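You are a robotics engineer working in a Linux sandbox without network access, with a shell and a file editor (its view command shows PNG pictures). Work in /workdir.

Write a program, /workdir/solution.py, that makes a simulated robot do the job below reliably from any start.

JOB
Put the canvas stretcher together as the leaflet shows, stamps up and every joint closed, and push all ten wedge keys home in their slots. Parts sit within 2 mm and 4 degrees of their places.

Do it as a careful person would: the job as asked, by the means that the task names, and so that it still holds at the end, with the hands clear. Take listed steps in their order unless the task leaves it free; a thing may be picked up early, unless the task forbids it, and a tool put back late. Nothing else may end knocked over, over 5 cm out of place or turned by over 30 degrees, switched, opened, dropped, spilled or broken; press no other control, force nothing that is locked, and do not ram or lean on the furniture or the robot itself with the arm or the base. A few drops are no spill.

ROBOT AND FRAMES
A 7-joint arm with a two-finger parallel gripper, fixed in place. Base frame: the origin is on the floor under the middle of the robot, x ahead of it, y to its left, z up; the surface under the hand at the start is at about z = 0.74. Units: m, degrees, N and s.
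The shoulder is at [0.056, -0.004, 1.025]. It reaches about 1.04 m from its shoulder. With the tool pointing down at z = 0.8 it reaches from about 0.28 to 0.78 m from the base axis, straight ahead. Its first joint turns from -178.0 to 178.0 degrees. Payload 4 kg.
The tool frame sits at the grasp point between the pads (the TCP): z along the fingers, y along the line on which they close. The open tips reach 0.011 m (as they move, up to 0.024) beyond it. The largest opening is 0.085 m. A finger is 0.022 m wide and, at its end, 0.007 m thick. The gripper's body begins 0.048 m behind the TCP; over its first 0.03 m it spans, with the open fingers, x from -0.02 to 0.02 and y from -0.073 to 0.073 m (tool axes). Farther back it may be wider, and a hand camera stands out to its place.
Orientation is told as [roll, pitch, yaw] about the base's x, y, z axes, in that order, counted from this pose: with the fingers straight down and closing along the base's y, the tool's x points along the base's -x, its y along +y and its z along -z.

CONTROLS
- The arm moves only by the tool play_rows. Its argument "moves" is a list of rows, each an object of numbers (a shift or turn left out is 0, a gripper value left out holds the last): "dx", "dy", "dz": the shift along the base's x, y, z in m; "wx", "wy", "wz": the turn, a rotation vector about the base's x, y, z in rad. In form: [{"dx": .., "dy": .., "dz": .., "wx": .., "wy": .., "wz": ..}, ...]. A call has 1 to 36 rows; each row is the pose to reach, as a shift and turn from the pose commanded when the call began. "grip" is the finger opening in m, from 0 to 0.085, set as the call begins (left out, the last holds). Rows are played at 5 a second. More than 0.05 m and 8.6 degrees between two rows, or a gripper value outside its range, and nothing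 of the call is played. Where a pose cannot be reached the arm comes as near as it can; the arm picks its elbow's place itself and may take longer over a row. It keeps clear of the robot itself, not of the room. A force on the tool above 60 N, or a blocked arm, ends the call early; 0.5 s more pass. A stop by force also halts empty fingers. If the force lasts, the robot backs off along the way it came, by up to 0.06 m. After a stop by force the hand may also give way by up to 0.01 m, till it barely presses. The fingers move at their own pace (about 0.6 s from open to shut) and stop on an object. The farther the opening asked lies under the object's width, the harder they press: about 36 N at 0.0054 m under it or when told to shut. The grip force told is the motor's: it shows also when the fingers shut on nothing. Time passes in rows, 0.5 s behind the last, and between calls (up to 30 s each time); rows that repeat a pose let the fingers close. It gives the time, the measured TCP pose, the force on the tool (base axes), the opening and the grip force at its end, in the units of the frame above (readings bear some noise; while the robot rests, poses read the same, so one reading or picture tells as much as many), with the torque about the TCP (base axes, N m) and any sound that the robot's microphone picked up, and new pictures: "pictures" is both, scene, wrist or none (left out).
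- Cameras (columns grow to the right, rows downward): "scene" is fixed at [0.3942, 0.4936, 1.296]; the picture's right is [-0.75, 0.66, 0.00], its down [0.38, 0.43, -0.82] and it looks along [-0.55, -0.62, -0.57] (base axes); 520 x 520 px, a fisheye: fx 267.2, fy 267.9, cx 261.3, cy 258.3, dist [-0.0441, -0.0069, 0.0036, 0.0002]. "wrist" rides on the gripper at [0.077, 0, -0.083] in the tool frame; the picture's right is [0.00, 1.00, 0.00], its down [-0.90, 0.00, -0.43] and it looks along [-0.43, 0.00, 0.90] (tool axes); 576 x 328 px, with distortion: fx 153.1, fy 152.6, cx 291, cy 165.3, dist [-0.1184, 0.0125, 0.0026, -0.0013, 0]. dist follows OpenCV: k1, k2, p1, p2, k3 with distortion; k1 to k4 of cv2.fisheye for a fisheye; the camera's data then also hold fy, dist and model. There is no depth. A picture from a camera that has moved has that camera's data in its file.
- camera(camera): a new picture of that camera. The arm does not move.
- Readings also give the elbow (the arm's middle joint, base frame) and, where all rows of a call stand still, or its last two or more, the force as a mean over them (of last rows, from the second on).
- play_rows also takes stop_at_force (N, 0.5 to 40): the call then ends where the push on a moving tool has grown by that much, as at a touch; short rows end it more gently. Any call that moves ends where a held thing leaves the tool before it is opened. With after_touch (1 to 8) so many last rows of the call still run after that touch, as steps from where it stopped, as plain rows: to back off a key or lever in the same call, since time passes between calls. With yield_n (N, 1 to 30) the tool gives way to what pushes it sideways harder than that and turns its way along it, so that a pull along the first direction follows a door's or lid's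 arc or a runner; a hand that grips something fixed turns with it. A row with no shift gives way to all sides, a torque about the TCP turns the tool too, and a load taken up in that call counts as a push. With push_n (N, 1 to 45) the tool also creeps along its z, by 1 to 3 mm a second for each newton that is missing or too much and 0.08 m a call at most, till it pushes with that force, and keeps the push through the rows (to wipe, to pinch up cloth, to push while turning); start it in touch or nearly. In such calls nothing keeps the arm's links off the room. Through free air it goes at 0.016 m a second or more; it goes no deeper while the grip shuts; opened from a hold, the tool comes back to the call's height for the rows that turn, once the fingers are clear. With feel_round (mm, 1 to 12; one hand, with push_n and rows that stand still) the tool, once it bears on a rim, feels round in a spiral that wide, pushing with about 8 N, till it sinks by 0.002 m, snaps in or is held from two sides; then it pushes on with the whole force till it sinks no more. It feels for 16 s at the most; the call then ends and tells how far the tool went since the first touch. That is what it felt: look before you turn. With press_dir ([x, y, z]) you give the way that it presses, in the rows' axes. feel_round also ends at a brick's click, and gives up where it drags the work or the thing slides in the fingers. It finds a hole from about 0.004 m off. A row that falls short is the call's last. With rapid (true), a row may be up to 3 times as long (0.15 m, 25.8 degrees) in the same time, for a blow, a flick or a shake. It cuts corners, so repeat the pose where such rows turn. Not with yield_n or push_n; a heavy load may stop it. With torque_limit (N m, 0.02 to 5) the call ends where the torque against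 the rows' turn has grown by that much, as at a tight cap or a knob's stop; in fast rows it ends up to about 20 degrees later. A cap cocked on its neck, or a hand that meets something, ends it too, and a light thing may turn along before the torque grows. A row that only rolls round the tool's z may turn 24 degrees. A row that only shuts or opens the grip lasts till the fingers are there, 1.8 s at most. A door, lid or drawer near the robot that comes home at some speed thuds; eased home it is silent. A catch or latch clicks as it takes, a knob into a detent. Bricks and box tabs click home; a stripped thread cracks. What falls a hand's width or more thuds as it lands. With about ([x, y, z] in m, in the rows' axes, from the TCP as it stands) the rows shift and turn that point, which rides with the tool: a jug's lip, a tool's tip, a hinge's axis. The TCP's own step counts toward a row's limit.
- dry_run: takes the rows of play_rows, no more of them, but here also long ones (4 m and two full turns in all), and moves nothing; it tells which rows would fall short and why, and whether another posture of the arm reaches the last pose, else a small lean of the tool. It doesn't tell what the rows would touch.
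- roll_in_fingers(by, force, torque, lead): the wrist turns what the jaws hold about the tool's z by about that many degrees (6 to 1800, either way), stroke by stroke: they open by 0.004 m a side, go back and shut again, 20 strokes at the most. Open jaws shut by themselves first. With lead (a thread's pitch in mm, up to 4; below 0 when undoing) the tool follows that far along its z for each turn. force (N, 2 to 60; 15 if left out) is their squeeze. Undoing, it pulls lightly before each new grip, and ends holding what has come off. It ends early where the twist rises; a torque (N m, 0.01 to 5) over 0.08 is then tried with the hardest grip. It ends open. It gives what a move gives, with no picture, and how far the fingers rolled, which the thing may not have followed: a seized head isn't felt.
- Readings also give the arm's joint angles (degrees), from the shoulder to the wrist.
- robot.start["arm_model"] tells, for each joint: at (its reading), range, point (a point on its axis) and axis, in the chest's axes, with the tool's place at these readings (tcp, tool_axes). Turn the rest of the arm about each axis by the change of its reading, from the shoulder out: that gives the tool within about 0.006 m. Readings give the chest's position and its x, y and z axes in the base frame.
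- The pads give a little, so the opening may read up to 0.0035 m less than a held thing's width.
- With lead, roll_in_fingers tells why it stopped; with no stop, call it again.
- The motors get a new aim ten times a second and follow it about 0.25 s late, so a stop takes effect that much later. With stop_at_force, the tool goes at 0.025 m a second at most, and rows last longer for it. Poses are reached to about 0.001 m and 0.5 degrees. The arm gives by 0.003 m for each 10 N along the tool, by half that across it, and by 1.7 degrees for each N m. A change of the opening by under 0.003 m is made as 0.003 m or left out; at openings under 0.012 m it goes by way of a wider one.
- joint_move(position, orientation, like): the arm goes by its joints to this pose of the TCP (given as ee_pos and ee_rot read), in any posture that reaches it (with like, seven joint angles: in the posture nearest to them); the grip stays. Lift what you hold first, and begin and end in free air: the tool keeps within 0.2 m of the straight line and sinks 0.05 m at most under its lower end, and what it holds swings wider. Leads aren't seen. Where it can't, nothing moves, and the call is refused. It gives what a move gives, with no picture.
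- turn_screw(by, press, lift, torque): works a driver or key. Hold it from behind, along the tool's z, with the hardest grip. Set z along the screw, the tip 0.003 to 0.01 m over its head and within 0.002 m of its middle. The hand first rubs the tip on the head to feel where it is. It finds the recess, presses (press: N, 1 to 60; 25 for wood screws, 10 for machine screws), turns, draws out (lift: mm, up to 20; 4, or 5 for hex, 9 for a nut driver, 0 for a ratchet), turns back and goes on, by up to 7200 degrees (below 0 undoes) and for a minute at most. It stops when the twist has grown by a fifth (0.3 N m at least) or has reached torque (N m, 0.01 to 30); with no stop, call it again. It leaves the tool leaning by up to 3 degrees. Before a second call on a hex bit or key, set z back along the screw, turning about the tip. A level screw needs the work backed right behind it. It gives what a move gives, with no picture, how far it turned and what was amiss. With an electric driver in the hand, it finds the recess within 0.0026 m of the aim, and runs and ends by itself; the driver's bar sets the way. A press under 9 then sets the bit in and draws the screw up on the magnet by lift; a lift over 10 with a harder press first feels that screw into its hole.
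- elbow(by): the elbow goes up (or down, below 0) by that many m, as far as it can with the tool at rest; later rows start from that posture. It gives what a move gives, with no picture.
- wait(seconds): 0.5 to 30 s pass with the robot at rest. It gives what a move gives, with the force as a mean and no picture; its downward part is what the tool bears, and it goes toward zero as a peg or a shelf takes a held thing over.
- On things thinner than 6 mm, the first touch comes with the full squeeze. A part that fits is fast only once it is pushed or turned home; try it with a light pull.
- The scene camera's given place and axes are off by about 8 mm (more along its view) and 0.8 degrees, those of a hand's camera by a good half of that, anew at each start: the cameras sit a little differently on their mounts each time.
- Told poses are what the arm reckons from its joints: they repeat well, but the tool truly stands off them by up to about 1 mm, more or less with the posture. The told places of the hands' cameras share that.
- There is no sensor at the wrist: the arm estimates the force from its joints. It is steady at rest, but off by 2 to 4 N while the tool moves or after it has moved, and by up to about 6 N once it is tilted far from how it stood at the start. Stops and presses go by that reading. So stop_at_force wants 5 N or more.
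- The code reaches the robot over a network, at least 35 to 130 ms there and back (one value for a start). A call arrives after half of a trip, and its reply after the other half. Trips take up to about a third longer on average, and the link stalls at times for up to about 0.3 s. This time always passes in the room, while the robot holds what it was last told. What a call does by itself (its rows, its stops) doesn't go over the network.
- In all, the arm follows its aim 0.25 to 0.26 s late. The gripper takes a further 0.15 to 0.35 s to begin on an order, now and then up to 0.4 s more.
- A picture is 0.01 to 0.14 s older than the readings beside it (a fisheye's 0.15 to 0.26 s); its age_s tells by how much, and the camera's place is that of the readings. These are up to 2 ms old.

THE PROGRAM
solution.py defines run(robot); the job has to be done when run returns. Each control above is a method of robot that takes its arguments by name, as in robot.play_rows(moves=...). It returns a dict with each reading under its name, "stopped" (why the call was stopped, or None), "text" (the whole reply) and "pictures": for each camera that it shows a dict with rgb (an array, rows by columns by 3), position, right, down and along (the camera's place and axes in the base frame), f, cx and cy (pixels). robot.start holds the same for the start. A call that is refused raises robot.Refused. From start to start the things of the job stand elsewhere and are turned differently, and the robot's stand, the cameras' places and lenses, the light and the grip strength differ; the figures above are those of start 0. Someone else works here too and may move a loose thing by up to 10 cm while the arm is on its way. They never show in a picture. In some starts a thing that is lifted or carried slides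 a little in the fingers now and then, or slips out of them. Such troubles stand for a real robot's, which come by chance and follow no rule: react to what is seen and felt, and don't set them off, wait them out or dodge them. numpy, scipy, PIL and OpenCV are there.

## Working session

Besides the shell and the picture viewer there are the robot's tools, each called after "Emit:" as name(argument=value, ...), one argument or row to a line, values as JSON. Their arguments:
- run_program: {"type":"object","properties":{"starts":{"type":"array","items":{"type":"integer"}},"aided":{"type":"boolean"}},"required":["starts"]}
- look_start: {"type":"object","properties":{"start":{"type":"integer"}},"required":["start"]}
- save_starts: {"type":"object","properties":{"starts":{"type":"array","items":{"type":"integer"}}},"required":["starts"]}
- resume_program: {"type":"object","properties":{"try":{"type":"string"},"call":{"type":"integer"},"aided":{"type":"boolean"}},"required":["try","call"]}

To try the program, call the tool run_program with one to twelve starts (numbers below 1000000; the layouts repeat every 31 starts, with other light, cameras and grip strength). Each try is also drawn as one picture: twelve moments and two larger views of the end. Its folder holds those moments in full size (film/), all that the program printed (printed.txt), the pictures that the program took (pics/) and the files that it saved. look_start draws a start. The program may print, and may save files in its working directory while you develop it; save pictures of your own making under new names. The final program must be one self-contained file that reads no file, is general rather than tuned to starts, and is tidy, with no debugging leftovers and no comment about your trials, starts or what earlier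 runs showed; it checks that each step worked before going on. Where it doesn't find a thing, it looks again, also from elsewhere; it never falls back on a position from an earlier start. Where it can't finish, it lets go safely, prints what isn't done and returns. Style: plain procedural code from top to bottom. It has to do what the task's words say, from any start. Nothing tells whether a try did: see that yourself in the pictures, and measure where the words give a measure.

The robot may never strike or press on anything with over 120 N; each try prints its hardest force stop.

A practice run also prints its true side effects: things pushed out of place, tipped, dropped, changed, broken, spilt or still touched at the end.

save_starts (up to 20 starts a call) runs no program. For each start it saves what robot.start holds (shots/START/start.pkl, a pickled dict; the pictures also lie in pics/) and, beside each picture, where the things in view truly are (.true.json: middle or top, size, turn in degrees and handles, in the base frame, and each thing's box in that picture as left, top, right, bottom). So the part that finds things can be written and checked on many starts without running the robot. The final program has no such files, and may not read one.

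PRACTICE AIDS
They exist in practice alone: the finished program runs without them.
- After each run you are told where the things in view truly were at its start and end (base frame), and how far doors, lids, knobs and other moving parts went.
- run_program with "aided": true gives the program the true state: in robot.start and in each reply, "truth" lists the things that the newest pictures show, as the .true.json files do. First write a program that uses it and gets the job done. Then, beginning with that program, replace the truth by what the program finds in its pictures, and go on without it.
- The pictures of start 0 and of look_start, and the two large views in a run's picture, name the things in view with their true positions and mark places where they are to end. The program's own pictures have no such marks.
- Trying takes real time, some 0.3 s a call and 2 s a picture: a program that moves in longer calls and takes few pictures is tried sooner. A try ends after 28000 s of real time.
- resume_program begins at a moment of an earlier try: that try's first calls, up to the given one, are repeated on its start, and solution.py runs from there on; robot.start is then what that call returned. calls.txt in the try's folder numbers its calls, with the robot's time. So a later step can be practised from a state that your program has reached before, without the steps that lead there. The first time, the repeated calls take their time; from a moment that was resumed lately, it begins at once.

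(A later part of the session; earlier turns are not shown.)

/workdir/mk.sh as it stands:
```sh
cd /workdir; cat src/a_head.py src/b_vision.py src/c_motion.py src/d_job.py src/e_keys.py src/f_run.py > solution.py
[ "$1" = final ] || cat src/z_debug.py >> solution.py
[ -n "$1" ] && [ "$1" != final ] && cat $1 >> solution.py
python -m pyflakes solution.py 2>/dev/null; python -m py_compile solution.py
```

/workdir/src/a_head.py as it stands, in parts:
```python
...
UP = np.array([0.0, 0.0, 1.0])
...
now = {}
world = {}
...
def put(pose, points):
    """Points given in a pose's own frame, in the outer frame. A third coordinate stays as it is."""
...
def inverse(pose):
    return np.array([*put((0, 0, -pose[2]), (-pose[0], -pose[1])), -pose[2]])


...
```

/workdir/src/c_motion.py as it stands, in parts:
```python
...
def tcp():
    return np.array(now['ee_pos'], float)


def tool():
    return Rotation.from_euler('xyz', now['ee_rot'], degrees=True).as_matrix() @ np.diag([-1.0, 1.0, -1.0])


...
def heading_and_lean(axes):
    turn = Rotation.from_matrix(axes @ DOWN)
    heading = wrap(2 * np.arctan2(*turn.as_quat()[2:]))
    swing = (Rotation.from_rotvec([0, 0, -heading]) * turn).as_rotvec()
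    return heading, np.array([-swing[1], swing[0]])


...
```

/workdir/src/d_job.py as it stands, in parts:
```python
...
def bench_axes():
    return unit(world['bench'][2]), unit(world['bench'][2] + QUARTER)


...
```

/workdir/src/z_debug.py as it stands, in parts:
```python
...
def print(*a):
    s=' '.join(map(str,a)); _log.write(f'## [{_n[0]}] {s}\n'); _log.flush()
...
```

Emit:
run_program(
  starts=[22,23,24,25,26],
)

```text
start 22: the program ran to its end; ended at 1246 s after 886 calls; force stops 0; side effects: none; picture: runs/034_start22/film.png
truly, at the start (base frame, m): short stretcher bar middle [0.338, -0.091, 0.75], turned 34.0 degrees; short stretcher bar middle [0.065, -0.513, 0.75], turned -41.0 degrees; crossbar middle [0.588, -0.176, 0.75], turned -49.0 degrees; long stretcher bar middle [0.15, -0.488, 0.75], turned 133.0 degrees; wedge key middle [0.633, -0.026, 0.751], turned 141.0 degrees; wedge key middle [-0.036, -0.511, 0.751], turned -55.0 degrees; wedge key middle [0.673, -0.059, 0.751], turned 141.0 degrees; wedge key middle [-0.006, -0.554, 0.751], turned -55.0 degrees; wedge key middle [0.713, -0.092, 0.751], turned 141.0 degrees; wedge key middle [0.024, -0.596, 0.751], turned -55.0 degrees; wedge key middle [0.754, -0.124, 0.751], turned 141.0 degrees; wedge key middle [0.053, -0.639, 0.751], turned -55.0 degrees; wedge key middle [0.794, -0.157, 0.751], turned 141.0 degrees; wedge key middle [0.083, -0.681, 0.751], turned -55.0 degrees; long stretcher bar middle [0.255, -0.447, 0.75], turned -52.0 degrees; key rest middle [0.715, -0.09, 0.744], turned -129.0 degrees
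truly, at the end (base frame, m): short stretcher bar middle [0.464, -0.201, 0.75], turned -45.0 degrees; short stretcher bar middle [0.244, -0.421, 0.75], turned 135.0 degrees; crossbar middle [0.354, -0.311, 0.75], turned -45.0 degrees; long stretcher bar middle [0.283, -0.24, 0.75], turned 45.0 degrees; wedge key middle [0.333, -0.441, 0.746], turned -135.0 degrees; wedge key middle [0.484, -0.289, 0.746], turned -135.0 degrees; wedge key middle [0.331, -0.227, 0.746], turned 45.0 degrees; wedge key middle [0.378, -0.395, 0.746], turned -135.0 degrees; wedge key middle [0.41, -0.181, 0.753], turned -45.0 degrees; wedge key middle [0.225, -0.333, 0.746], turned 46.0 degrees; wedge key middle [0.298, -0.44, 0.753], turned 135.0 degrees; wedge key middle [0.376, -0.182, 0.746], turned 45.0 degrees; wedge key middle [0.224, -0.367, 0.753], turned 135.0 degrees; wedge key middle [0.484, -0.255, 0.753], turned -45.0 degrees; long stretcher bar middle [0.425, -0.382, 0.75], turned -135.0 degrees; leaflet middle [0.661, -0.453, 0.873], turned -133.0 degrees
l; the commanded pose is now the measured one
  the bar has slipped out
right bar: -1.3 mm short of its place
  the tenon missed at 0.0 mm
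  the tenon missed at 0.7 mm
  the tenon missed at -0.7 mm
  the tenon missed at 0.0 mm
  the tenon missed at 1.4 mm
  the tenon missed at -1.4 mm
  the tenon missed at 0.7 mm
  the tenon missed at -0.7 mm
  the tenon missed at 2.1 mm
  the tenon missed at -2.1 mm
  the tenon missed at 2.8 mm
  the tenon missed at -2.8 mm
left bar: 82.6 mm short of its place
left bar: -1.2 mm short of its place
middle bar: -0.4 mm short of its place
second long bar: -0.7 mm short of its place
frame: the worst bar is 0.7 mm from its place
key 1
  key -0.2 mm short of home, 0.1 mm aside, -1.6 degrees
key 2
  key -0.6 mm short of home, -0.3 mm aside, -0.4 degrees
key 3
  key -0.4 mm short of home, -0.1 mm aside, 1.0 degrees
key 4
  key -0.3 mm short of home, 0.3 mm aside, 1.7 degrees
key 5
  key -0.6 mm short of home, 0.2 mm aside, -0.6 degrees
key 6
  key -0.3 mm short of home, 0.3 mm aside, 0.8 degrees
frame: the worst bar is 0.7 mm from its place
  key 0.0 mm short of home, 0.4 mm aside, -0.9 degrees
  key -0.3 mm short of home, 0.2 mm aside, 1.0 degrees
  key -0.3 mm short of home, 0.1 mm aside, 1.1 degrees
  key 0.1 mm short of home, 0.1 mm aside, 1.1 degrees
  key -0.1 mm short of home, -0.0 mm aside, -1.2 degrees
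  key -0.1 mm short of home, 0.2 mm aside, -0.2 degrees
key 7
  key -0.6 mm short of home, 0.0 mm aside, -2.5 degrees
key 8
  key -0.6 mm short of home, 0.4 mm aside, 0.3 degrees
key 9
  key 8.0 mm short of home, 0.5 mm aside, 1.2 degrees
  key 6.2 mm short of home, 0.4 mm aside, 0.2 degrees
  key -0.6 mm short of home, 0.3 mm aside, 0.3 degrees
key 10
  stopped: stopped in row 3: the held thing left the tool; the commanded pose is now the measured one
  the key has slipped out
  key -0.2 mm short of home, 0.1 mm aside, 0.3 degrees
  key 0.1 mm short of home, 0.8 mm aside, 0.4 degrees
  key -0.3 mm short of home, 0.2 mm aside, 1.1 degrees
  key -0.7 mm short of home, 0.0 mm aside, 0.1 degrees
  key -0.0 mm short of home, 0.1 mm aside, 0.4 degrees
  key -0.1 mm short of home, 0.2 mm aside, -0.5 degrees
  key -0.4 mm short of home, 0.2 mm aside, 0.7 degrees
  key -0.5 mm short of home, 0.5 mm aside, 0.1 degrees
  key -0.4 mm short of home, 0.6 mm aside, 1.1 degrees
  key -0.6 mm short of home, 0.2 mm aside, -0.2 degrees
  key -0.2 mm short of home, 0.1 mm aside, 0.4 degrees
done: the frame is closed and all ten keys are home

start 23: the program ran to its end; ended at 1282 s after 914 calls; force stops 0; side effects: none; picture: runs/034_start23/film.png
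truly, at the start (base frame, m): short stretcher bar middle [0.511, 0.525, 0.75], turned -157.0 degrees; short stretcher bar middle [0.327, -0.158, 0.75], turned 30.0 degrees; crossbar middle [0.354, 0.045, 0.75], turned 152.0 degrees; long stretcher bar middle [0.509, -0.311, 0.75], turned -179.0 degrees; wedge key middle [0.308, 0.303, 0.751], turned -154.0 degrees; wedge key middle [0.387, -0.435, 0.751], turned 15.0 degrees; wedge key middle [0.355, 0.326, 0.751], turned -154.0 degrees; wedge key middle [0.437, -0.422, 0.751], turned 15.0 degrees; wedge key middle [0.401, 0.349, 0.751], turned -154.0 degrees; wedge key middle [0.487, -0.408, 0.751], turned 15.0 degrees; wedge key middle [0.448, 0.373, 0.751], turned -154.0 degrees; wedge key middle [0.537, -0.395, 0.751], turned 15.0 degrees; wedge key middle [0.494, 0.396, 0.751], turned -154.0 degrees; wedge key middle [0.587, -0.381, 0.751], turned 15.0 degrees; long stretcher bar middle [0.502, -0.057, 0.75], turned 92.0 degrees; key rest middle [0.488, -0.411, 0.744], turned -75.0 degrees
truly, at the end (base frame, m): short stretcher bar middle [0.421, 0.135, 0.75], turned 0.0 degrees; short stretcher bar middle [0.42, -0.174, 0.75], turned 180.0 degrees; crossbar middle [0.421, -0.02, 0.75], turned 180.0 degrees; long stretcher bar middle [0.321, -0.02, 0.75], turned 90.0 degrees; wedge key middle [0.497, 0.088, 0.746], turned -90.0 degrees; wedge key middle [0.345, 0.023, 0.746], turned 90.0 degrees; wedge key middle [0.496, -0.062, 0.746], turned -90.0 degrees; wedge key middle [0.496, -0.127, 0.746], turned -91.0 degrees; wedge key middle [0.473, 0.112, 0.753], turned 0.0 degrees; wedge key middle [0.344, -0.126, 0.746], turned 91.0 degrees; wedge key middle [0.472, -0.15, 0.753], turned -180.0 degrees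; wedge key middle [0.368, -0.151, 0.753], turned -180.0 degrees; long stretcher bar middle [0.52, -0.02, 0.75], turned -90.0 degrees; leaflet middle [0.739, 0.042, 0.873], turned -85.0 degrees; key rest middle [0.488, -0.412, 0.744], turned -75.0 degrees

key 7
  key -0.3 mm short of home, 0.2 mm aside, -2.2 degrees
key 8
  key -0.2 mm short of home, -0.3 mm aside, 0.1 degrees
key 9
  key -0.5 mm short of home, -0.2 mm aside, -1.8 degrees
key 10
  key 10.1 mm short of home, 1.3 mm aside, -0.9 degrees
  key 8.9 mm short of home, 1.2 mm aside, -0.2 degrees
  key 8.8 mm short of home, 1.1 mm aside, -0.3 degrees
  key 8.0 mm short of home, 1.0 mm aside, 0.3 degrees
  key 7.5 mm short of home, 0.9 mm aside, 0.8 degrees
  key -0.3 mm short of home, -0.3 mm aside, 0.1 degrees
frame: the worst bar is 1.3 mm from its place
  key -0.2 mm short of home, 0.4 mm aside, -2.0 degrees
  key -0.2 mm short of home, 0.2 mm aside, -0.3 degrees
  key -0.3 mm short of home, 0.1 mm aside, -0.3 degrees
  key 0.8 mm short of home, 0.1 mm aside, 0.7 degrees
  key 0.6 mm short of home, -0.4 mm aside, -0.2 degrees
  key 1.1 mm short of home, -0.2 mm aside, -0.3 degrees
  key -0.2 mm short of home, -0.0 mm aside, -0.4 degrees
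  key -0.1 mm short of home, 0.4 mm aside, -1.2 degrees
  key -0.3 mm short of home, -0.0 mm aside, 1.3 degrees
  key -0.1 mm short of home, 0.1 mm aside, -1.0 degrees
  key -0.1 mm short of home, -0.2 mm aside, 0.4 degrees
frame: the worst bar is 1.2 mm from its place
  key 0.1 mm short of home, 0.7 mm aside, -0.4 degrees
  key -0.1 mm short of home, 0.3 mm aside, -0.7 degrees
  key -0.3 mm short of home, 0.3 mm aside, -0.2 degrees
  key 1.6 mm short of home, 0.1 mm aside, 0.9 degrees
  key 0.4 mm short of home, -0.3 mm aside, 0.5 degrees
  key 0.8 mm short of home, -0.4 mm aside, -1.4 degrees
  key -0.4 mm short of home, -0.2 mm aside, 0.6 degrees
  key -0.0 mm short of home, 0.4 mm aside, -1.3 degrees
  key -0.5 mm short of home, -0.3 mm aside, -0.2 degrees
  key -0.1 mm short of home, 0.2 mm aside, 0.4 degrees
  key -0.1 mm short of home, -0.1 mm aside, 0.8 degrees
frame: the worst bar is 1.1 mm from its place
  key 0.2 mm short of home, 0.6 mm aside, -1.6 degrees
  key -0.1 mm short of home, 0.3 mm aside, 0.1 degrees
  key -0.2 mm short of home, 0.1 mm aside, 0.1 degrees
  key -0.3 mm short of home, -0.2 mm aside, -0.6 degrees
  key 0.9 mm short of home, -0.2 mm aside, -0.4 degrees
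  key -0.1 mm short of home, -0.2 mm aside, 0.0 degrees
  key -0.0 mm short of home, 0.4 mm aside, -0.8 degrees
  key -0.3 mm short of home, -0.3 mm aside, 0.6 degrees
  key -0.1 mm short of home, 0.1 mm aside, -1.2 degrees
  key 0.2 mm short of home, -0.2 mm aside, -0.1 degrees
done: the frame is closed and all ten keys are home

start 24: the program ran to its end; ended at 1136 s after 801 calls; force stops 0; side effects: none; picture: runs/034_start24/film.png
truly, at the start (base frame, m): short stretcher bar middle [0.409, -0.031, 0.75], turned -169.0 degrees; short stretcher bar middle [0.431, -0.422, 0.75], turned 3.0 degrees; crossbar middle [0.472, 0.216, 0.75], turned 165.0 degrees; long stretcher bar middle [0.484, -0.336, 0.75], turned -179.0 degrees; wedge key middle [0.345, 0.353, 0.751], turned -172.0 degrees; wedge key middle [0.287, -0.508, 0.751], turned -7.0 degrees; wedge key middle [0.396, 0.361, 0.751], turned -172.0 degrees; wedge key middle [0.338, -0.515, 0.751], turned -7.0 degrees; wedge key middle [0.448, 0.368, 0.751], turned -172.0 degrees; wedge key middle [0.39, -0.522, 0.751], turned -7.0 degrees; wedge key middle [0.499, 0.375, 0.751], turned -172.0 degrees; wedge key middle [0.441, -0.528, 0.751], turned -7.0 degrees; wedge key middle [0.551, 0.383, 0.751], turned -172.0 degrees; wedge key middle [0.493, -0.535, 0.751], turned -7.0 degrees; long stretcher bar middle [0.57, -0.07, 0.75], turned -90.0 degrees; key rest middle [0.447, 0.37, 0.744], turned -82.0 degrees
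truly, at the end (base frame, m): short stretcher bar middle [0.471, 0.085, 0.75], turned 0.0 degrees; short stretcher bar middle [0.47, -0.224, 0.75], turned -180.0 degrees; crossbar middle [0.471, -0.07, 0.75], turned 180.0 degrees; long stretcher bar middle [0.371, -0.07, 0.75], turned 90.0 degrees; wedge key middle [0.546, 0.037, 0.746], turned -90.0 degrees; wedge key middle [0.394, -0.177, 0.746], turned 91.0 degrees; wedge key middle [0.547, -0.112, 0.746], turned -90.0 degrees; wedge key middle [0.395, 0.037, 0.746], turned 90.0 degrees; wedge key middle [0.547, -0.177, 0.746], turned -89.0 degrees; wedge key middle [0.419, 0.062, 0.753], turned 0.0 degrees; wedge key middle [0.394, -0.027, 0.746], turned 90.0 degrees; wedge key middle [0.522, -0.2, 0.753], turned -178.0 degrees; wedge key middle [0.418, -0.201, 0.753], turned -180.0 degrees; long stretcher bar middle [0.57, -0.07, 0.75], turned -90.0 degrees; leaflet middle [0.81, -0.179, 0.873], turned -89.0 degrees
 0.0 mm short of home, 0.2 mm aside, -0.1 degrees
  key 0.1 mm short of home, 0.0 mm aside, 0.7 degrees
  key 0.3 mm short of home, 0.2 mm aside, -0.6 degrees
  key 0.9 mm short of home, 0.0 mm aside, 0.2 degrees
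  key 0.4 mm short of home, 0.0 mm aside, -1.8 degrees
key 7
  key -0.3 mm short of home, 0.0 mm aside, -1.6 degrees
key 8
  key -0.2 mm short of home, -0.1 mm aside, 0.1 degrees
key 9
  key 0.3 mm short of home, -0.1 mm aside, -0.9 degrees
key 10
  key 2.5 mm short of home, 0.5 mm aside, -3.6 degrees
  key 2.7 mm short of home, 0.6 mm aside, -2.8 degrees
  key 0.0 mm short of home, -0.2 mm aside, 0.1 degrees
frame: the worst bar is 0.6 mm from its place
  key 0.4 mm short of home, 0.5 mm aside, 0.6 degrees
  key 0.0 mm short of home, 0.1 mm aside, -0.3 degrees
  key -0.4 mm short of home, -0.3 mm aside, 0.6 degrees
  key 0.4 mm short of home, -0.1 mm aside, -1.2 degrees
  key 1.2 mm short of home, 0.2 mm aside, 0.5 degrees
  key -0.5 mm short of home, -0.1 mm aside, -0.8 degrees
  key 0.6 mm short of home, 0.2 mm aside, -0.7 degrees
  key -0.2 mm short of home, 0.5 mm aside, 0.4 degrees
  key -0.0 mm short of home, -0.1 mm aside, -0.1 degrees
  key 0.6 mm short of home, -0.0 mm aside, 1.6 degrees
  key -0.2 mm short of home, -0.3 mm aside, 0.4 degrees
  key 0.0 mm short of home, 0.0 mm aside, -1.4 degrees
  key -0.1 mm short of home, 0.2 mm aside, 0.0 degrees
  key -0.2 mm short of home, -0.4 mm aside, -0.3 degrees
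  key 1.1 mm short of home, 0.2 mm aside, 0.5 degrees
  key -0.1 mm short of home, 0.4 mm aside, 0.4 degrees
  key -0.0 mm short of home, 0.0 mm aside, -0.5 degrees
  key 0.7 mm short of home, 0.4 mm aside, 0.2 degrees
  key -0.2 mm short of home, 0.3 mm aside, -0.2 degrees
  key -0.1 mm short of home, -0.1 mm aside, -0.0 degrees
  key 0.9 mm short of home, 0.0 mm aside, 1.4 degrees
  key -0.1 mm short of home, -0.4 mm aside, 0.6 degrees
  key 0.4 mm short of home, 0.2 mm aside, -0.5 degrees
  key -0.0 mm short of home, 0.2 mm aside, -0.2 degrees
  key 0.9 mm short of home, -0.1 mm aside, 0.7 degrees
  key -0.0 mm short of home, 0.3 mm aside, -0.1 degrees
  key -0.1 mm short of home, -0.3 mm aside, -1.4 degrees
  key 0.7 mm short of home, 0.3 mm aside, 0.5 degrees
  key -0.1 mm short of home, 0.1 mm aside, -1.5 degrees
  key -0.1 mm short of home, -0.3 mm aside, -0.0 degrees
  key 0.6 mm short of home, -0.2 mm aside, 1.1 degrees
  key -0.3 mm short of home, -0.5 mm aside, 0.3 degrees
done: the frame is closed and all ten keys are home

start 25: the program ran to its end; ended at 1238 s after 883 calls; force stops 0; side effects: none; picture: runs/034_start25/film.png
truly, at the start (base frame, m): short stretcher bar middle [0.36, -0.138, 0.75], turned -179.0 degrees; short stretcher bar middle [0.153, -0.353, 0.75], turned 61.0 degrees; crossbar middle [0.296, -0.265, 0.75], turned -43.0 degrees; long stretcher bar middle [0.184, -0.501, 0.75], turned 53.0 degrees; wedge key middle [0.557, -0.076, 0.751], turned 166.0 degrees; wedge key middle [-0.061, -0.558, 0.751], turned -53.0 degrees; wedge key middle [0.607, -0.088, 0.751], turned 166.0 degrees; wedge key middle [-0.03, -0.599, 0.751], turned -53.0 degrees; wedge key middle [0.658, -0.101, 0.751], turned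 166.0 degrees; wedge key middle [0.002, -0.641, 0.751], turned -53.0 degrees; wedge key middle [0.708, -0.114, 0.751], turned 166.0 degrees; wedge key middle [0.033, -0.683, 0.751], turned -53.0 degrees; wedge key middle [0.759, -0.127, 0.751], turned 166.0 degrees; wedge key middle [0.064, -0.725, 0.751], turned -53.0 degrees; long stretcher bar middle [0.354, -0.452, 0.75], turned -135.0 degrees; key rest middle [0.658, -0.099, 0.744], turned -104.0 degrees
truly, at the end (base frame, m): short stretcher bar middle [0.393, -0.272, 0.75], turned -45.0 degrees; short stretcher bar middle [0.174, -0.491, 0.75], turned 135.0 degrees; crossbar middle [0.283, -0.382, 0.75], turned -45.0 degrees; long stretcher bar middle [0.213, -0.311, 0.75], turned 45.0 degrees; wedge key middle [0.413, -0.36, 0.746], turned -135.0 degrees; wedge key middle [0.262, -0.511, 0.746], turned -135.0 degrees; wedge key middle [0.307, -0.466, 0.746], turned -134.0 degrees; wedge key middle [0.155, -0.404, 0.746], turned 45.0 degrees; wedge key middle [0.261, -0.298, 0.746], turned 45.0 degrees; wedge key middle [0.306, -0.253, 0.746], turned 44.0 degrees; wedge key middle [0.34, -0.252, 0.753], turned -45.0 degrees; wedge key middle [0.413, -0.326, 0.753], turned -45.0 degrees; wedge key middle [0.228, -0.511, 0.753], turned 135.0 degrees; wedge key middle [0.154, -0.438, 0.753], turned 135.0 degrees; long stretcher bar middle [0.354, -0.452, 0.75], turned -135.0 degrees; leaflet middle [0.476, -0.621, 0.873], turned -142.0 degrees

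  the tenon missed at 0.7 mm
  the tenon missed at -0.7 mm
  the tenon missed at 0.0 mm
  the tenon missed at 1.4 mm
  the tenon missed at -1.4 mm
  the tenon missed at 0.7 mm
  the tenon missed at -0.7 mm
  the tenon missed at 2.1 mm
  the tenon missed at -2.1 mm
  the tenon missed at 2.8 mm
  the tenon missed at -2.8 mm
left bar: 74.4 mm short of its place
left bar: -0.2 mm short of its place
laying a long bar aside
right bar: -0.5 mm short of its place
middle bar: -0.6 mm short of its place
second long bar: -0.2 mm short of its place
frame: the worst bar is 0.7 mm from its place
key 1
  key -0.2 mm short of home, 0.3 mm aside, -0.5 degrees
key 2
  key -0.1 mm short of home, -0.0 mm aside, 0.4 degrees
key 3
  key -0.2 mm short of home, -0.1 mm aside, -0.3 degrees
key 4
  key 2.1 mm short of home, -0.3 mm aside, 1.9 degrees
  key -0.2 mm short of home, 0.4 mm aside, -0.8 degrees
key 5
  key -0.2 mm short of home, 0.5 mm aside, -0.6 degrees
key 6
  key -0.5 mm short of home, 0.1 mm aside, -0.1 degrees
frame: the worst bar is 0.6 mm from its place
  key 0.2 mm short of home, 0.2 mm aside, 0.3 degrees
  key 0.0 mm short of home, -0.0 mm aside, 1.6 degrees
  key -0.0 mm short of home, -0.2 mm aside, 0.0 degrees
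  key -0.3 mm short of home, 0.4 mm aside, -0.9 degrees
  key -0.0 mm short of home, 0.8 mm aside, 0.1 degrees
  key -0.3 mm short of home, 0.1 mm aside, -0.9 degrees
key 7
  the key does not go in
  key -0.3 mm short of home, 0.3 mm aside, -1.1 degrees
key 8
  key -0.2 mm short of home, 0.1 mm aside, 0.3 degrees
key 9
  key 0.4 mm short of home, 0.3 mm aside, 0.7 degrees
key 10
  stopped: stopped in row 25: the held thing left the tool; the commanded pose is now the measured one
  the key has slipped out
  key 1.8 mm short of home, 0.4 mm aside, -0.6 degrees
  key -0.3 mm short of home, 0.0 mm aside, 0.2 degrees
frame: the worst bar is 0.7 mm from its place
  key 0.4 mm short of home, 0.2 mm aside, 0.1 degrees
  key -0.1 mm short of home, -0.2 mm aside, 0.9 degrees
  key -0.8 mm short of home, -0.1 mm aside, 0.8 degrees
  key 0.8 mm short of home, 0.6 mm aside, -0.1 degrees
  key 0.7 mm short of home, 0.4 mm aside, -0.8 degrees
  key 0.1 mm short of home, 0.4 mm aside, -0.6 degrees
  key 0.1 mm short of home, 0.6 mm aside, -0.0 degrees
  key -0.2 mm short of home, 0.3 mm aside, -0.5 degrees
  key 0.4 mm short of home, 0.1 mm aside, -0.5 degrees
  key -0.1 mm short of home, 0.1 mm aside, 0.2 degrees
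done: the frame is closed and all ten keys are home

start 26: the program ran to its end; ended at 1176 s after 870 calls; force stops 0; side effects: none; picture: runs/034_start26/film.png
truly, at the start (base frame, m): short stretcher bar middle [0.757, -0.061, 0.75], turned -30.0 degrees; short stretcher bar middle [0.056, -0.522, 0.75], turned -55.0 degrees; crossbar middle [0.421, -0.081, 0.75], turned -57.0 degrees; long stretcher bar middle [0.191, -0.53, 0.75], turned 137.0 degrees; wedge key middle [0.503, 0.021, 0.751], turned 134.0 degrees; wedge key middle [-0.053, -0.664, 0.751], turned -33.0 degrees; wedge key middle [0.54, -0.016, 0.751], turned 134.0 degrees; wedge key middle [-0.009, -0.692, 0.751], turned -33.0 degrees; wedge key middle [0.576, -0.054, 0.751], turned 134.0 degrees; wedge key middle [0.035, -0.72, 0.751], turned -33.0 degrees; wedge key middle [0.612, -0.091, 0.751], turned 134.0 degrees; wedge key middle [0.078, -0.748, 0.751], turned -33.0 degrees; wedge key middle [0.648, -0.128, 0.751], turned 134.0 degrees; wedge key middle [0.122, -0.776, 0.751], turned -33.0 degrees; long stretcher bar middle [0.262, -0.291, 0.75], turned 48.0 degrees; leaflet middle [0.583, -0.457, 0.873], turned -131.0 degrees
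truly, at the end (base frame, m): short stretcher bar middle [0.429, -0.237, 0.75], turned -45.0 degrees; short stretcher bar middle [0.209, -0.456, 0.75], turned 135.0 degrees; crossbar middle [0.319, -0.347, 0.75], turned -45.0 degrees; long stretcher bar middle [0.39, -0.417, 0.75], turned -135.0 degrees; wedge key middle [0.448, -0.325, 0.746], turned -135.0 degrees; wedge key middle [0.341, -0.217, 0.746], turned 45.0 degrees; wedge key middle [0.342, -0.431, 0.746], turned -135.0 degrees; wedge key middle [0.375, -0.217, 0.753], turned -45.0 degrees; wedge key middle [0.297, -0.476, 0.746], turned -134.0 degrees; wedge key middle [0.448, -0.29, 0.753], turned -46.0 degrees; wedge key middle [0.19, -0.368, 0.746], turned 45.0 degrees; wedge key middle [0.263, -0.476, 0.753], turned 135.0 degrees; wedge key middle [0.296, -0.262, 0.746], turned 45.0 degrees; wedge key middle [0.19, -0.403, 0.753], turned 135.0 degrees; long stretcher bar middle [0.248, -0.276, 0.75], turned 45.0 degrees; leaflet middle [0.583, -0.457, 0.873], turned -131.0 degrees
l; the commanded pose is now the measured one
  the bar has slipped out
first long bar: in the corner
laying a long bar aside
right bar: -0.3 mm short of its place
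left bar: -0.4 mm short of its place
middle bar: 0.2 mm short of its place
second long bar: 0.1 mm short of its place
frame: the worst bar is 1.0 mm from its place
key 1
  stopped: stopped in row 21: the held thing left the tool; the commanded pose is now the measured one
  the key has slipped out
  key -0.3 mm short of home, 0.1 mm aside, -0.2 degrees
key 2
  stopped: stopped in row 12: the held thing left the tool; the commanded pose is now the measured one
  the key has slipped out
  key -0.4 mm short of home, 0.0 mm aside, 0.5 degrees
key 3
  key -0.4 mm short of home, 0.2 mm aside, -0.5 degrees
key 4
  key 2.1 mm short of home, -0.1 mm aside, -0.6 degrees
  key -0.6 mm short of home, 0.2 mm aside, -1.5 degrees
key 5
  key -0.5 mm short of home, 0.1 mm aside, -0.6 degrees
key 6
  key 0.2 mm short of home, 0.1 mm aside, 0.3 degrees
frame: the worst bar is 0.8 mm from its place
  key -0.0 mm short of home, 0.1 mm aside, -1.3 degrees
  key -0.4 mm short of home, 0.0 mm aside, 0.1 degrees
  key -0.7 mm short of home, 0.4 mm aside, 0.7 degrees
  key -0.1 mm short of home, 0.6 mm aside, -0.2 degrees
  key -0.3 mm short of home, 0.3 mm aside, -0.3 degrees
  key 0.2 mm short of home, -0.2 mm aside, -0.5 degrees
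key 7
  key -0.6 mm short of home, -0.1 mm aside, -1.9 degrees
key 8
  stopped: stopped in row 4: the held thing left the tool; the commanded pose is now the measured one
  the key has slipped out
  key -0.6 mm short of home, 0.7 mm aside, -0.7 degrees
key 9
  the key does not go in
  key 3.0 mm short of home, 0.2 mm aside, 0.9 degrees
  key -0.7 mm short of home, 0.0 mm aside, 0.8 degrees
key 10
  key -0.3 mm short of home, 0.4 mm aside, 0.1 degrees
frame: the worst bar is 0.6 mm from its place
  key -0.2 mm short of home, 0.1 mm aside, -0.7 degrees
  key -0.4 mm short of home, 0.1 mm aside, 0.8 degrees
  key -0.7 mm short of home, 0.1 mm aside, 2.0 degrees
  key -0.0 mm short of home, 0.1 mm aside, -2.6 degrees
  key -0.3 mm short of home, 0.1 mm aside, -1.0 degrees
  key 0.0 mm short of home, 0.1 mm aside, 0.7 degrees
  key -0.4 mm short of home, -0.1 mm aside, -1.7 degrees
  key -0.0 mm short of home, 0.3 mm aside, -1.3 degrees
  key -0.5 mm short of home, 0.2 mm aside, 1.2 degrees
  key -0.4 mm short of home, 0.0 mm aside, -0.3 degrees
done: the frame is closed and all ten keys are home
```

```bash
cd /workdir && ls runs/034_start22 runs/034_start22/film && head -30 runs/034_start22/printed.txt && echo ---- && head -12 runs/034_start25/printed.txt && sed -n 1,3p runs/034_start25/calls.txt | cut -c1-300
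```

```text
runs/034_start22:
calls.txt
film
film.png
pics
printed.txt
solution.py

runs/034_start22/film:
00_0s.png
01_53s.png
02_99s.png
03_149s.png
04_214s.png
05_297s.png
06_456s.png
07_624s.png
08_814s.png
09_952s.png
10_1113s.png
11_1246s.png
first long bar: in the corner
  stopped: stopped in row 3: the held thing left the tool; the commanded pose is now the measured one
  the bar has slipped out
right bar: -1.3 mm short of its place
  the tenon missed at 0.0 mm
  the tenon missed at 0.7 mm
  the tenon missed at -0.7 mm
  the tenon missed at 0.0 mm
  the tenon missed at 1.4 mm
  the tenon missed at -1.4 mm
  the tenon missed at 0.7 mm
  the tenon missed at -0.7 mm
  the tenon missed at 2.1 mm
  the tenon missed at -2.1 mm
  the tenon missed at 2.8 mm
  the tenon missed at -2.8 mm
left bar: 82.6 mm short of its place
left bar: -1.2 mm short of its place
middle bar: -0.4 mm short of its place
second long bar: -0.7 mm short of its place
frame: the worst bar is 0.7 mm from its place
key 1
  key -0.2 mm short of home, 0.1 mm aside, -1.6 degrees
key 2
  key -0.6 mm short of home, -0.3 mm aside, -0.4 degrees
key 3
  key -0.4 mm short of home, -0.1 mm aside, 1.0 degrees
key 4
  key -0.3 mm short of home, 0.3 mm aside, 1.7 degrees
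key 5
----
first long bar: in the corner
laying a cross bar aside
  the tenon missed at 0.0 mm
  the tenon missed at 0.7 mm
  the tenon missed at -0.7 mm
  the tenon missed at 0.0 mm
  the tenon missed at 1.4 mm
  the tenon missed at -1.4 mm
  the tenon missed at 0.7 mm
  the tenon missed at -0.7 mm
  the tenon missed at 2.1 mm
  the tenon missed at -2.1 mm
1 9.0 s joint_move
2 9.1 s camera
3 11.9 s joint_move
```

View /workdir/runs/034_start25/film.png

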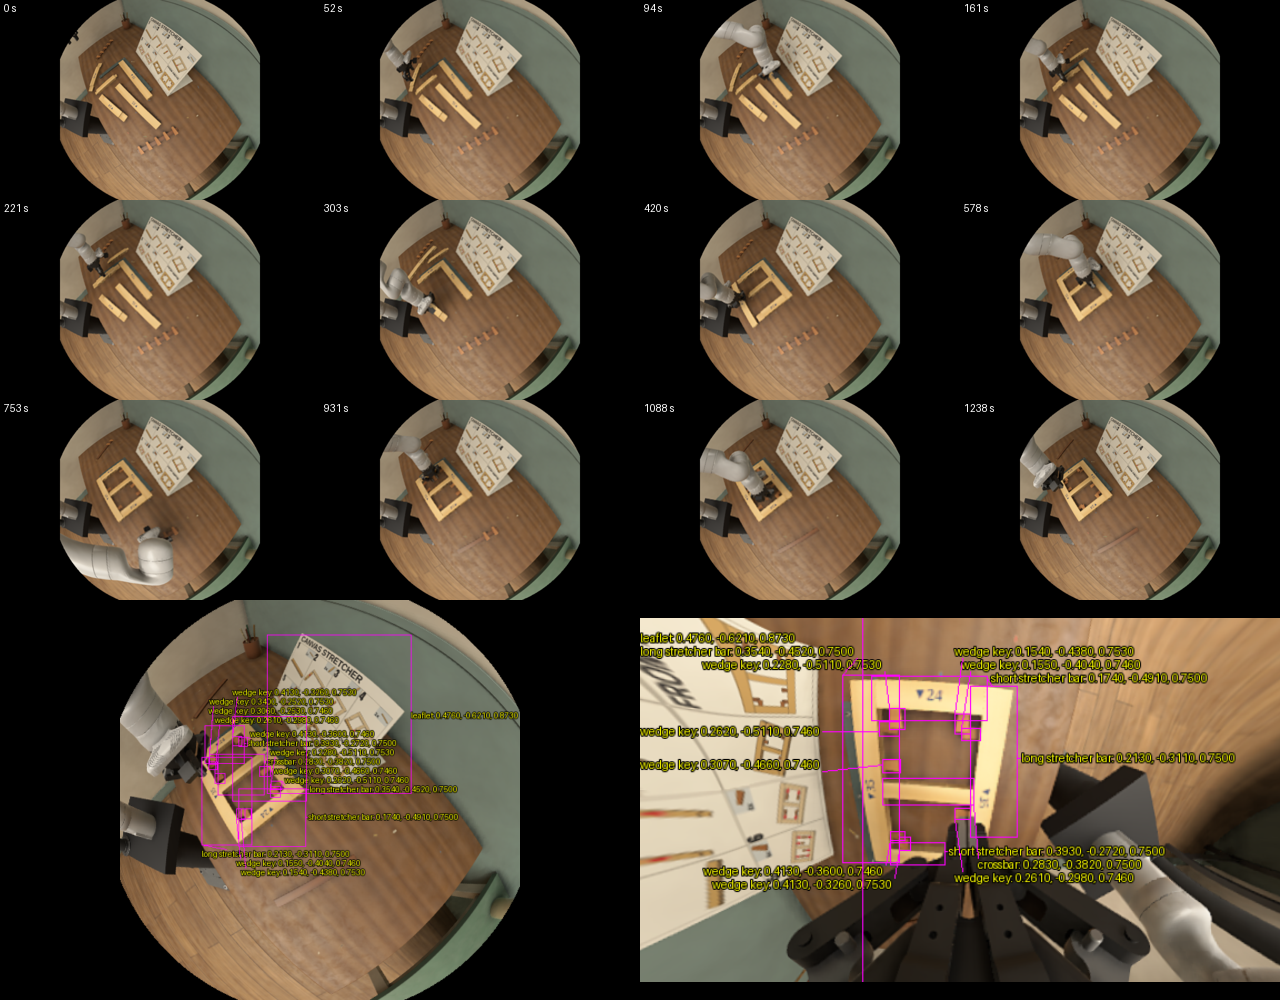

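```bash
cd /workdir && cat src/z_debug.py && cat > x_left.py <<'E'

_join = join_bar
def join_bar(robot, bar, name):
    _join(robot, bar, name)
    if name == 'left':
        raise RuntimeError('stop after the left bar')
_shift = shift
def shift(robot, by, axes=None, step=0.03, **options):
    r = _shift(robot, by, axes, step, **options)
    if 'far' in world['placed'] and tcp()[2] < 0.79:
        R = np.array([*bench_axes(), UP])
        print('S by', np.round(R @ by * 1000, 1), 'went', np.round(R @ r * 1000, 1), 'at', np.round(put(inverse(world['bench']), tcp()) * 1000, 1), 'F', np.round(R @ np.array(now['contact_force']), 1), 'lean', np.round(np.degrees(heading_and_lean(tool())[1]), 1))
    return r
E
bash mk.sh x_left.py
```

```text
# ---------------------------------------------------------------- debug
import pickle as _pk, builtins as _b, traceback as _tb, sys as _sys
_log=open('log.txt','w'); _n=[0]
def print(*a):
    s=' '.join(map(str,a)); _log.write(f'## [{_n[0]}] {s}\n'); _log.flush()
class _R:
    def __init__(s,r): s.r=r; s.start=r.start; s.Refused=r.Refused
    def __getattr__(s,name):
        def call(**kw):
            out=getattr(s.r,name)(**kw); _n[0]+=1
            f=_sys._getframe(1); st=[]
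            while f and len(st)<5: st.append(f.f_code.co_name); f=f.f_back
            st='<'.join(x for x in st if x not in('play','<listcomp>'))
            if 'ee_pos' in out:
                m=kw.get('moves',[{}])[-1]
                _log.write(f"{_n[0]} {out['clock']} {st} d={np.round([1000*m.get(k,0) for k in('dx','dy','dz')],1).tolist()} {out['ee_pos']} {out['ee_rot']} F{out['contact_force']} op{out['opening']} {[int(j) for j in out['joint angles']]} {(out['stopped'] or '')[:60]} {out.get('sound') or ''}\n")
            else: _log.write(f'{_n[0]} PIC {st}\n')
            if out.get('truth'):
                _log.write('   T '+' '.join(f"{t['name'][0]}{t['centre']}{t['yaw']:.0f}/{t['tilt']}" for t in out['truth'] if t['name'][:4] in('long','shor','cros','wedg') and np.hypot(*(np.array(t['centre'][:2])-tcp()[:2]))<0.45)+'\n')
            return out
        return call
_run=run
def _wrap(name):
    f=globals()[name]
    def g(*a,**k):
        _pk.dump(world,open(f'w_{_n[0]:04d}_{name}.pkl','wb')); return f(*a,**k)
    globals()[name]=g
for _k in ('build_frame','join_bar','close_frame','tighten','set_keys','set_key'):
    if _k in globals(): _wrap(_k)
def run(robot):
    try: _run(_R(robot))
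    except Exception: print(_tb.format_exc()); _b.print(_tb.format_exc())
    _pk.dump(world,open('w_end.pkl','wb')); _log.close()
    _b.print(''.join([l for l in open('log.txt') if l.startswith('##')][-1:]))
```

Emit:
run_program(
  starts=[25,22],
  aided=true,
)

```text
start 25: the program ran to its end; ended at 254 s after 149 calls; force stops 0; side effects: none; picture: runs/035_start25/film.png
truly, at the start (base frame, m): short stretcher bar middle [0.36, -0.138, 0.75], turned -179.0 degrees; short stretcher bar middle [0.153, -0.353, 0.75], turned 61.0 degrees; crossbar middle [0.296, -0.265, 0.75], turned -43.0 degrees; long stretcher bar middle [0.184, -0.501, 0.75], turned 53.0 degrees; wedge key middle [0.557, -0.076, 0.751], turned 166.0 degrees; wedge key middle [-0.061, -0.558, 0.751], turned -53.0 degrees; wedge key middle [0.607, -0.088, 0.751], turned 166.0 degrees; wedge key middle [-0.03, -0.599, 0.751], turned -53.0 degrees; wedge key middle [0.658, -0.101, 0.751], turned 166.0 degrees; wedge key middle [0.002, -0.641, 0.751], turned -53.0 degrees; wedge key middle [0.708, -0.114, 0.751], turned 166.0 degrees; wedge key middle [0.033, -0.683, 0.751], turned -53.0 degrees; wedge key middle [0.759, -0.127, 0.751], turned 166.0 degrees; wedge key middle [0.064, -0.725, 0.751], turned -53.0 degrees; long stretcher bar middle [0.354, -0.452, 0.75], turned -135.0 degrees; key rest middle [0.658, -0.099, 0.744], turned -104.0 degrees
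truly, at the end (base frame, m): short stretcher bar middle [0.393, -0.272, 0.75], turned -45.0 degrees; short stretcher bar middle [0.153, -0.353, 0.75], turned 61.0 degrees; crossbar middle [0.548, -0.279, 0.75], turned -43.0 degrees; long stretcher bar middle [0.184, -0.501, 0.75], turned 53.0 degrees; wedge key middle [0.557, -0.076, 0.751], turned 166.0 degrees; wedge key middle [-0.061, -0.558, 0.751], turned -53.0 degrees; wedge key middle [0.607, -0.088, 0.751], turned 166.0 degrees; wedge key middle [-0.03, -0.599, 0.751], turned -53.0 degrees; wedge key middle [0.658, -0.101, 0.751], turned 166.0 degrees; wedge key middle [0.002, -0.641, 0.751], turned -53.0 degrees; wedge key middle [0.708, -0.114, 0.751], turned 166.0 degrees; wedge key middle [0.033, -0.683, 0.751], turned -53.0 degrees; wedge key middle [0.759, -0.127, 0.751], turned 166.0 degrees; wedge key middle [0.064, -0.725, 0.751], turned -53.0 degrees; long stretcher bar middle [0.354, -0.453, 0.75], turned -135.0 degrees; leaflet middle [0.476, -0.621, 0.873], turned -142.0 degrees
## [148] not done: stop after the left bar; 2 of 5 bars are joined and 0 of 10 keys are in

start 22: the program ran to its end; ended at 432 s after 313 calls; force stops 0; side effects: none; picture: runs/035_start22/film.png
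truly, at the start (base frame, m): short stretcher bar middle [0.338, -0.091, 0.75], turned 34.0 degrees; short stretcher bar middle [0.065, -0.513, 0.75], turned -41.0 degrees; crossbar middle [0.588, -0.176, 0.75], turned -49.0 degrees; long stretcher bar middle [0.15, -0.488, 0.75], turned 133.0 degrees; wedge key middle [0.633, -0.026, 0.751], turned 141.0 degrees; wedge key middle [-0.036, -0.511, 0.751], turned -55.0 degrees; wedge key middle [0.673, -0.059, 0.751], turned 141.0 degrees; wedge key middle [-0.006, -0.554, 0.751], turned -55.0 degrees; wedge key middle [0.713, -0.092, 0.751], turned 141.0 degrees; wedge key middle [0.024, -0.596, 0.751], turned -55.0 degrees; wedge key middle [0.754, -0.124, 0.751], turned 141.0 degrees; wedge key middle [0.053, -0.639, 0.751], turned -55.0 degrees; wedge key middle [0.794, -0.157, 0.751], turned 141.0 degrees; wedge key middle [0.083, -0.681, 0.751], turned -55.0 degrees; long stretcher bar middle [0.255, -0.447, 0.75], turned -52.0 degrees; key rest middle [0.715, -0.09, 0.744], turned -129.0 degrees
truly, at the end (base frame, m): short stretcher bar middle [0.464, -0.202, 0.75], turned -45.0 degrees; short stretcher bar middle [0.243, -0.422, 0.75], turned 135.0 degrees; crossbar middle [0.588, -0.176, 0.75], turned -49.0 degrees; long stretcher bar middle [0.15, -0.488, 0.75], turned 133.0 degrees; wedge key middle [0.633, -0.026, 0.751], turned 141.0 degrees; wedge key middle [-0.036, -0.511, 0.751], turned -55.0 degrees; wedge key middle [0.673, -0.059, 0.751], turned 141.0 degrees; wedge key middle [-0.006, -0.554, 0.751], turned -55.0 degrees; wedge key middle [0.713, -0.092, 0.751], turned 141.0 degrees; wedge key middle [0.024, -0.596, 0.751], turned -55.0 degrees; wedge key middle [0.754, -0.124, 0.751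], turned 141.0 degrees; wedge key middle [0.053, -0.639, 0.751], turned -55.0 degrees; wedge key middle [0.794, -0.157, 0.751], turned 141.0 degrees; wedge key middle [0.083, -0.681, 0.751], turned -55.0 degrees; long stretcher bar middle [0.425, -0.382, 0.75], turned -135.0 degrees; leaflet middle [0.661, -0.453, 0.873], turned -133.0 degrees
## [312] not done: stop after the left bar; 3 of 5 bars are joined and 0 of 10 keys are in
```

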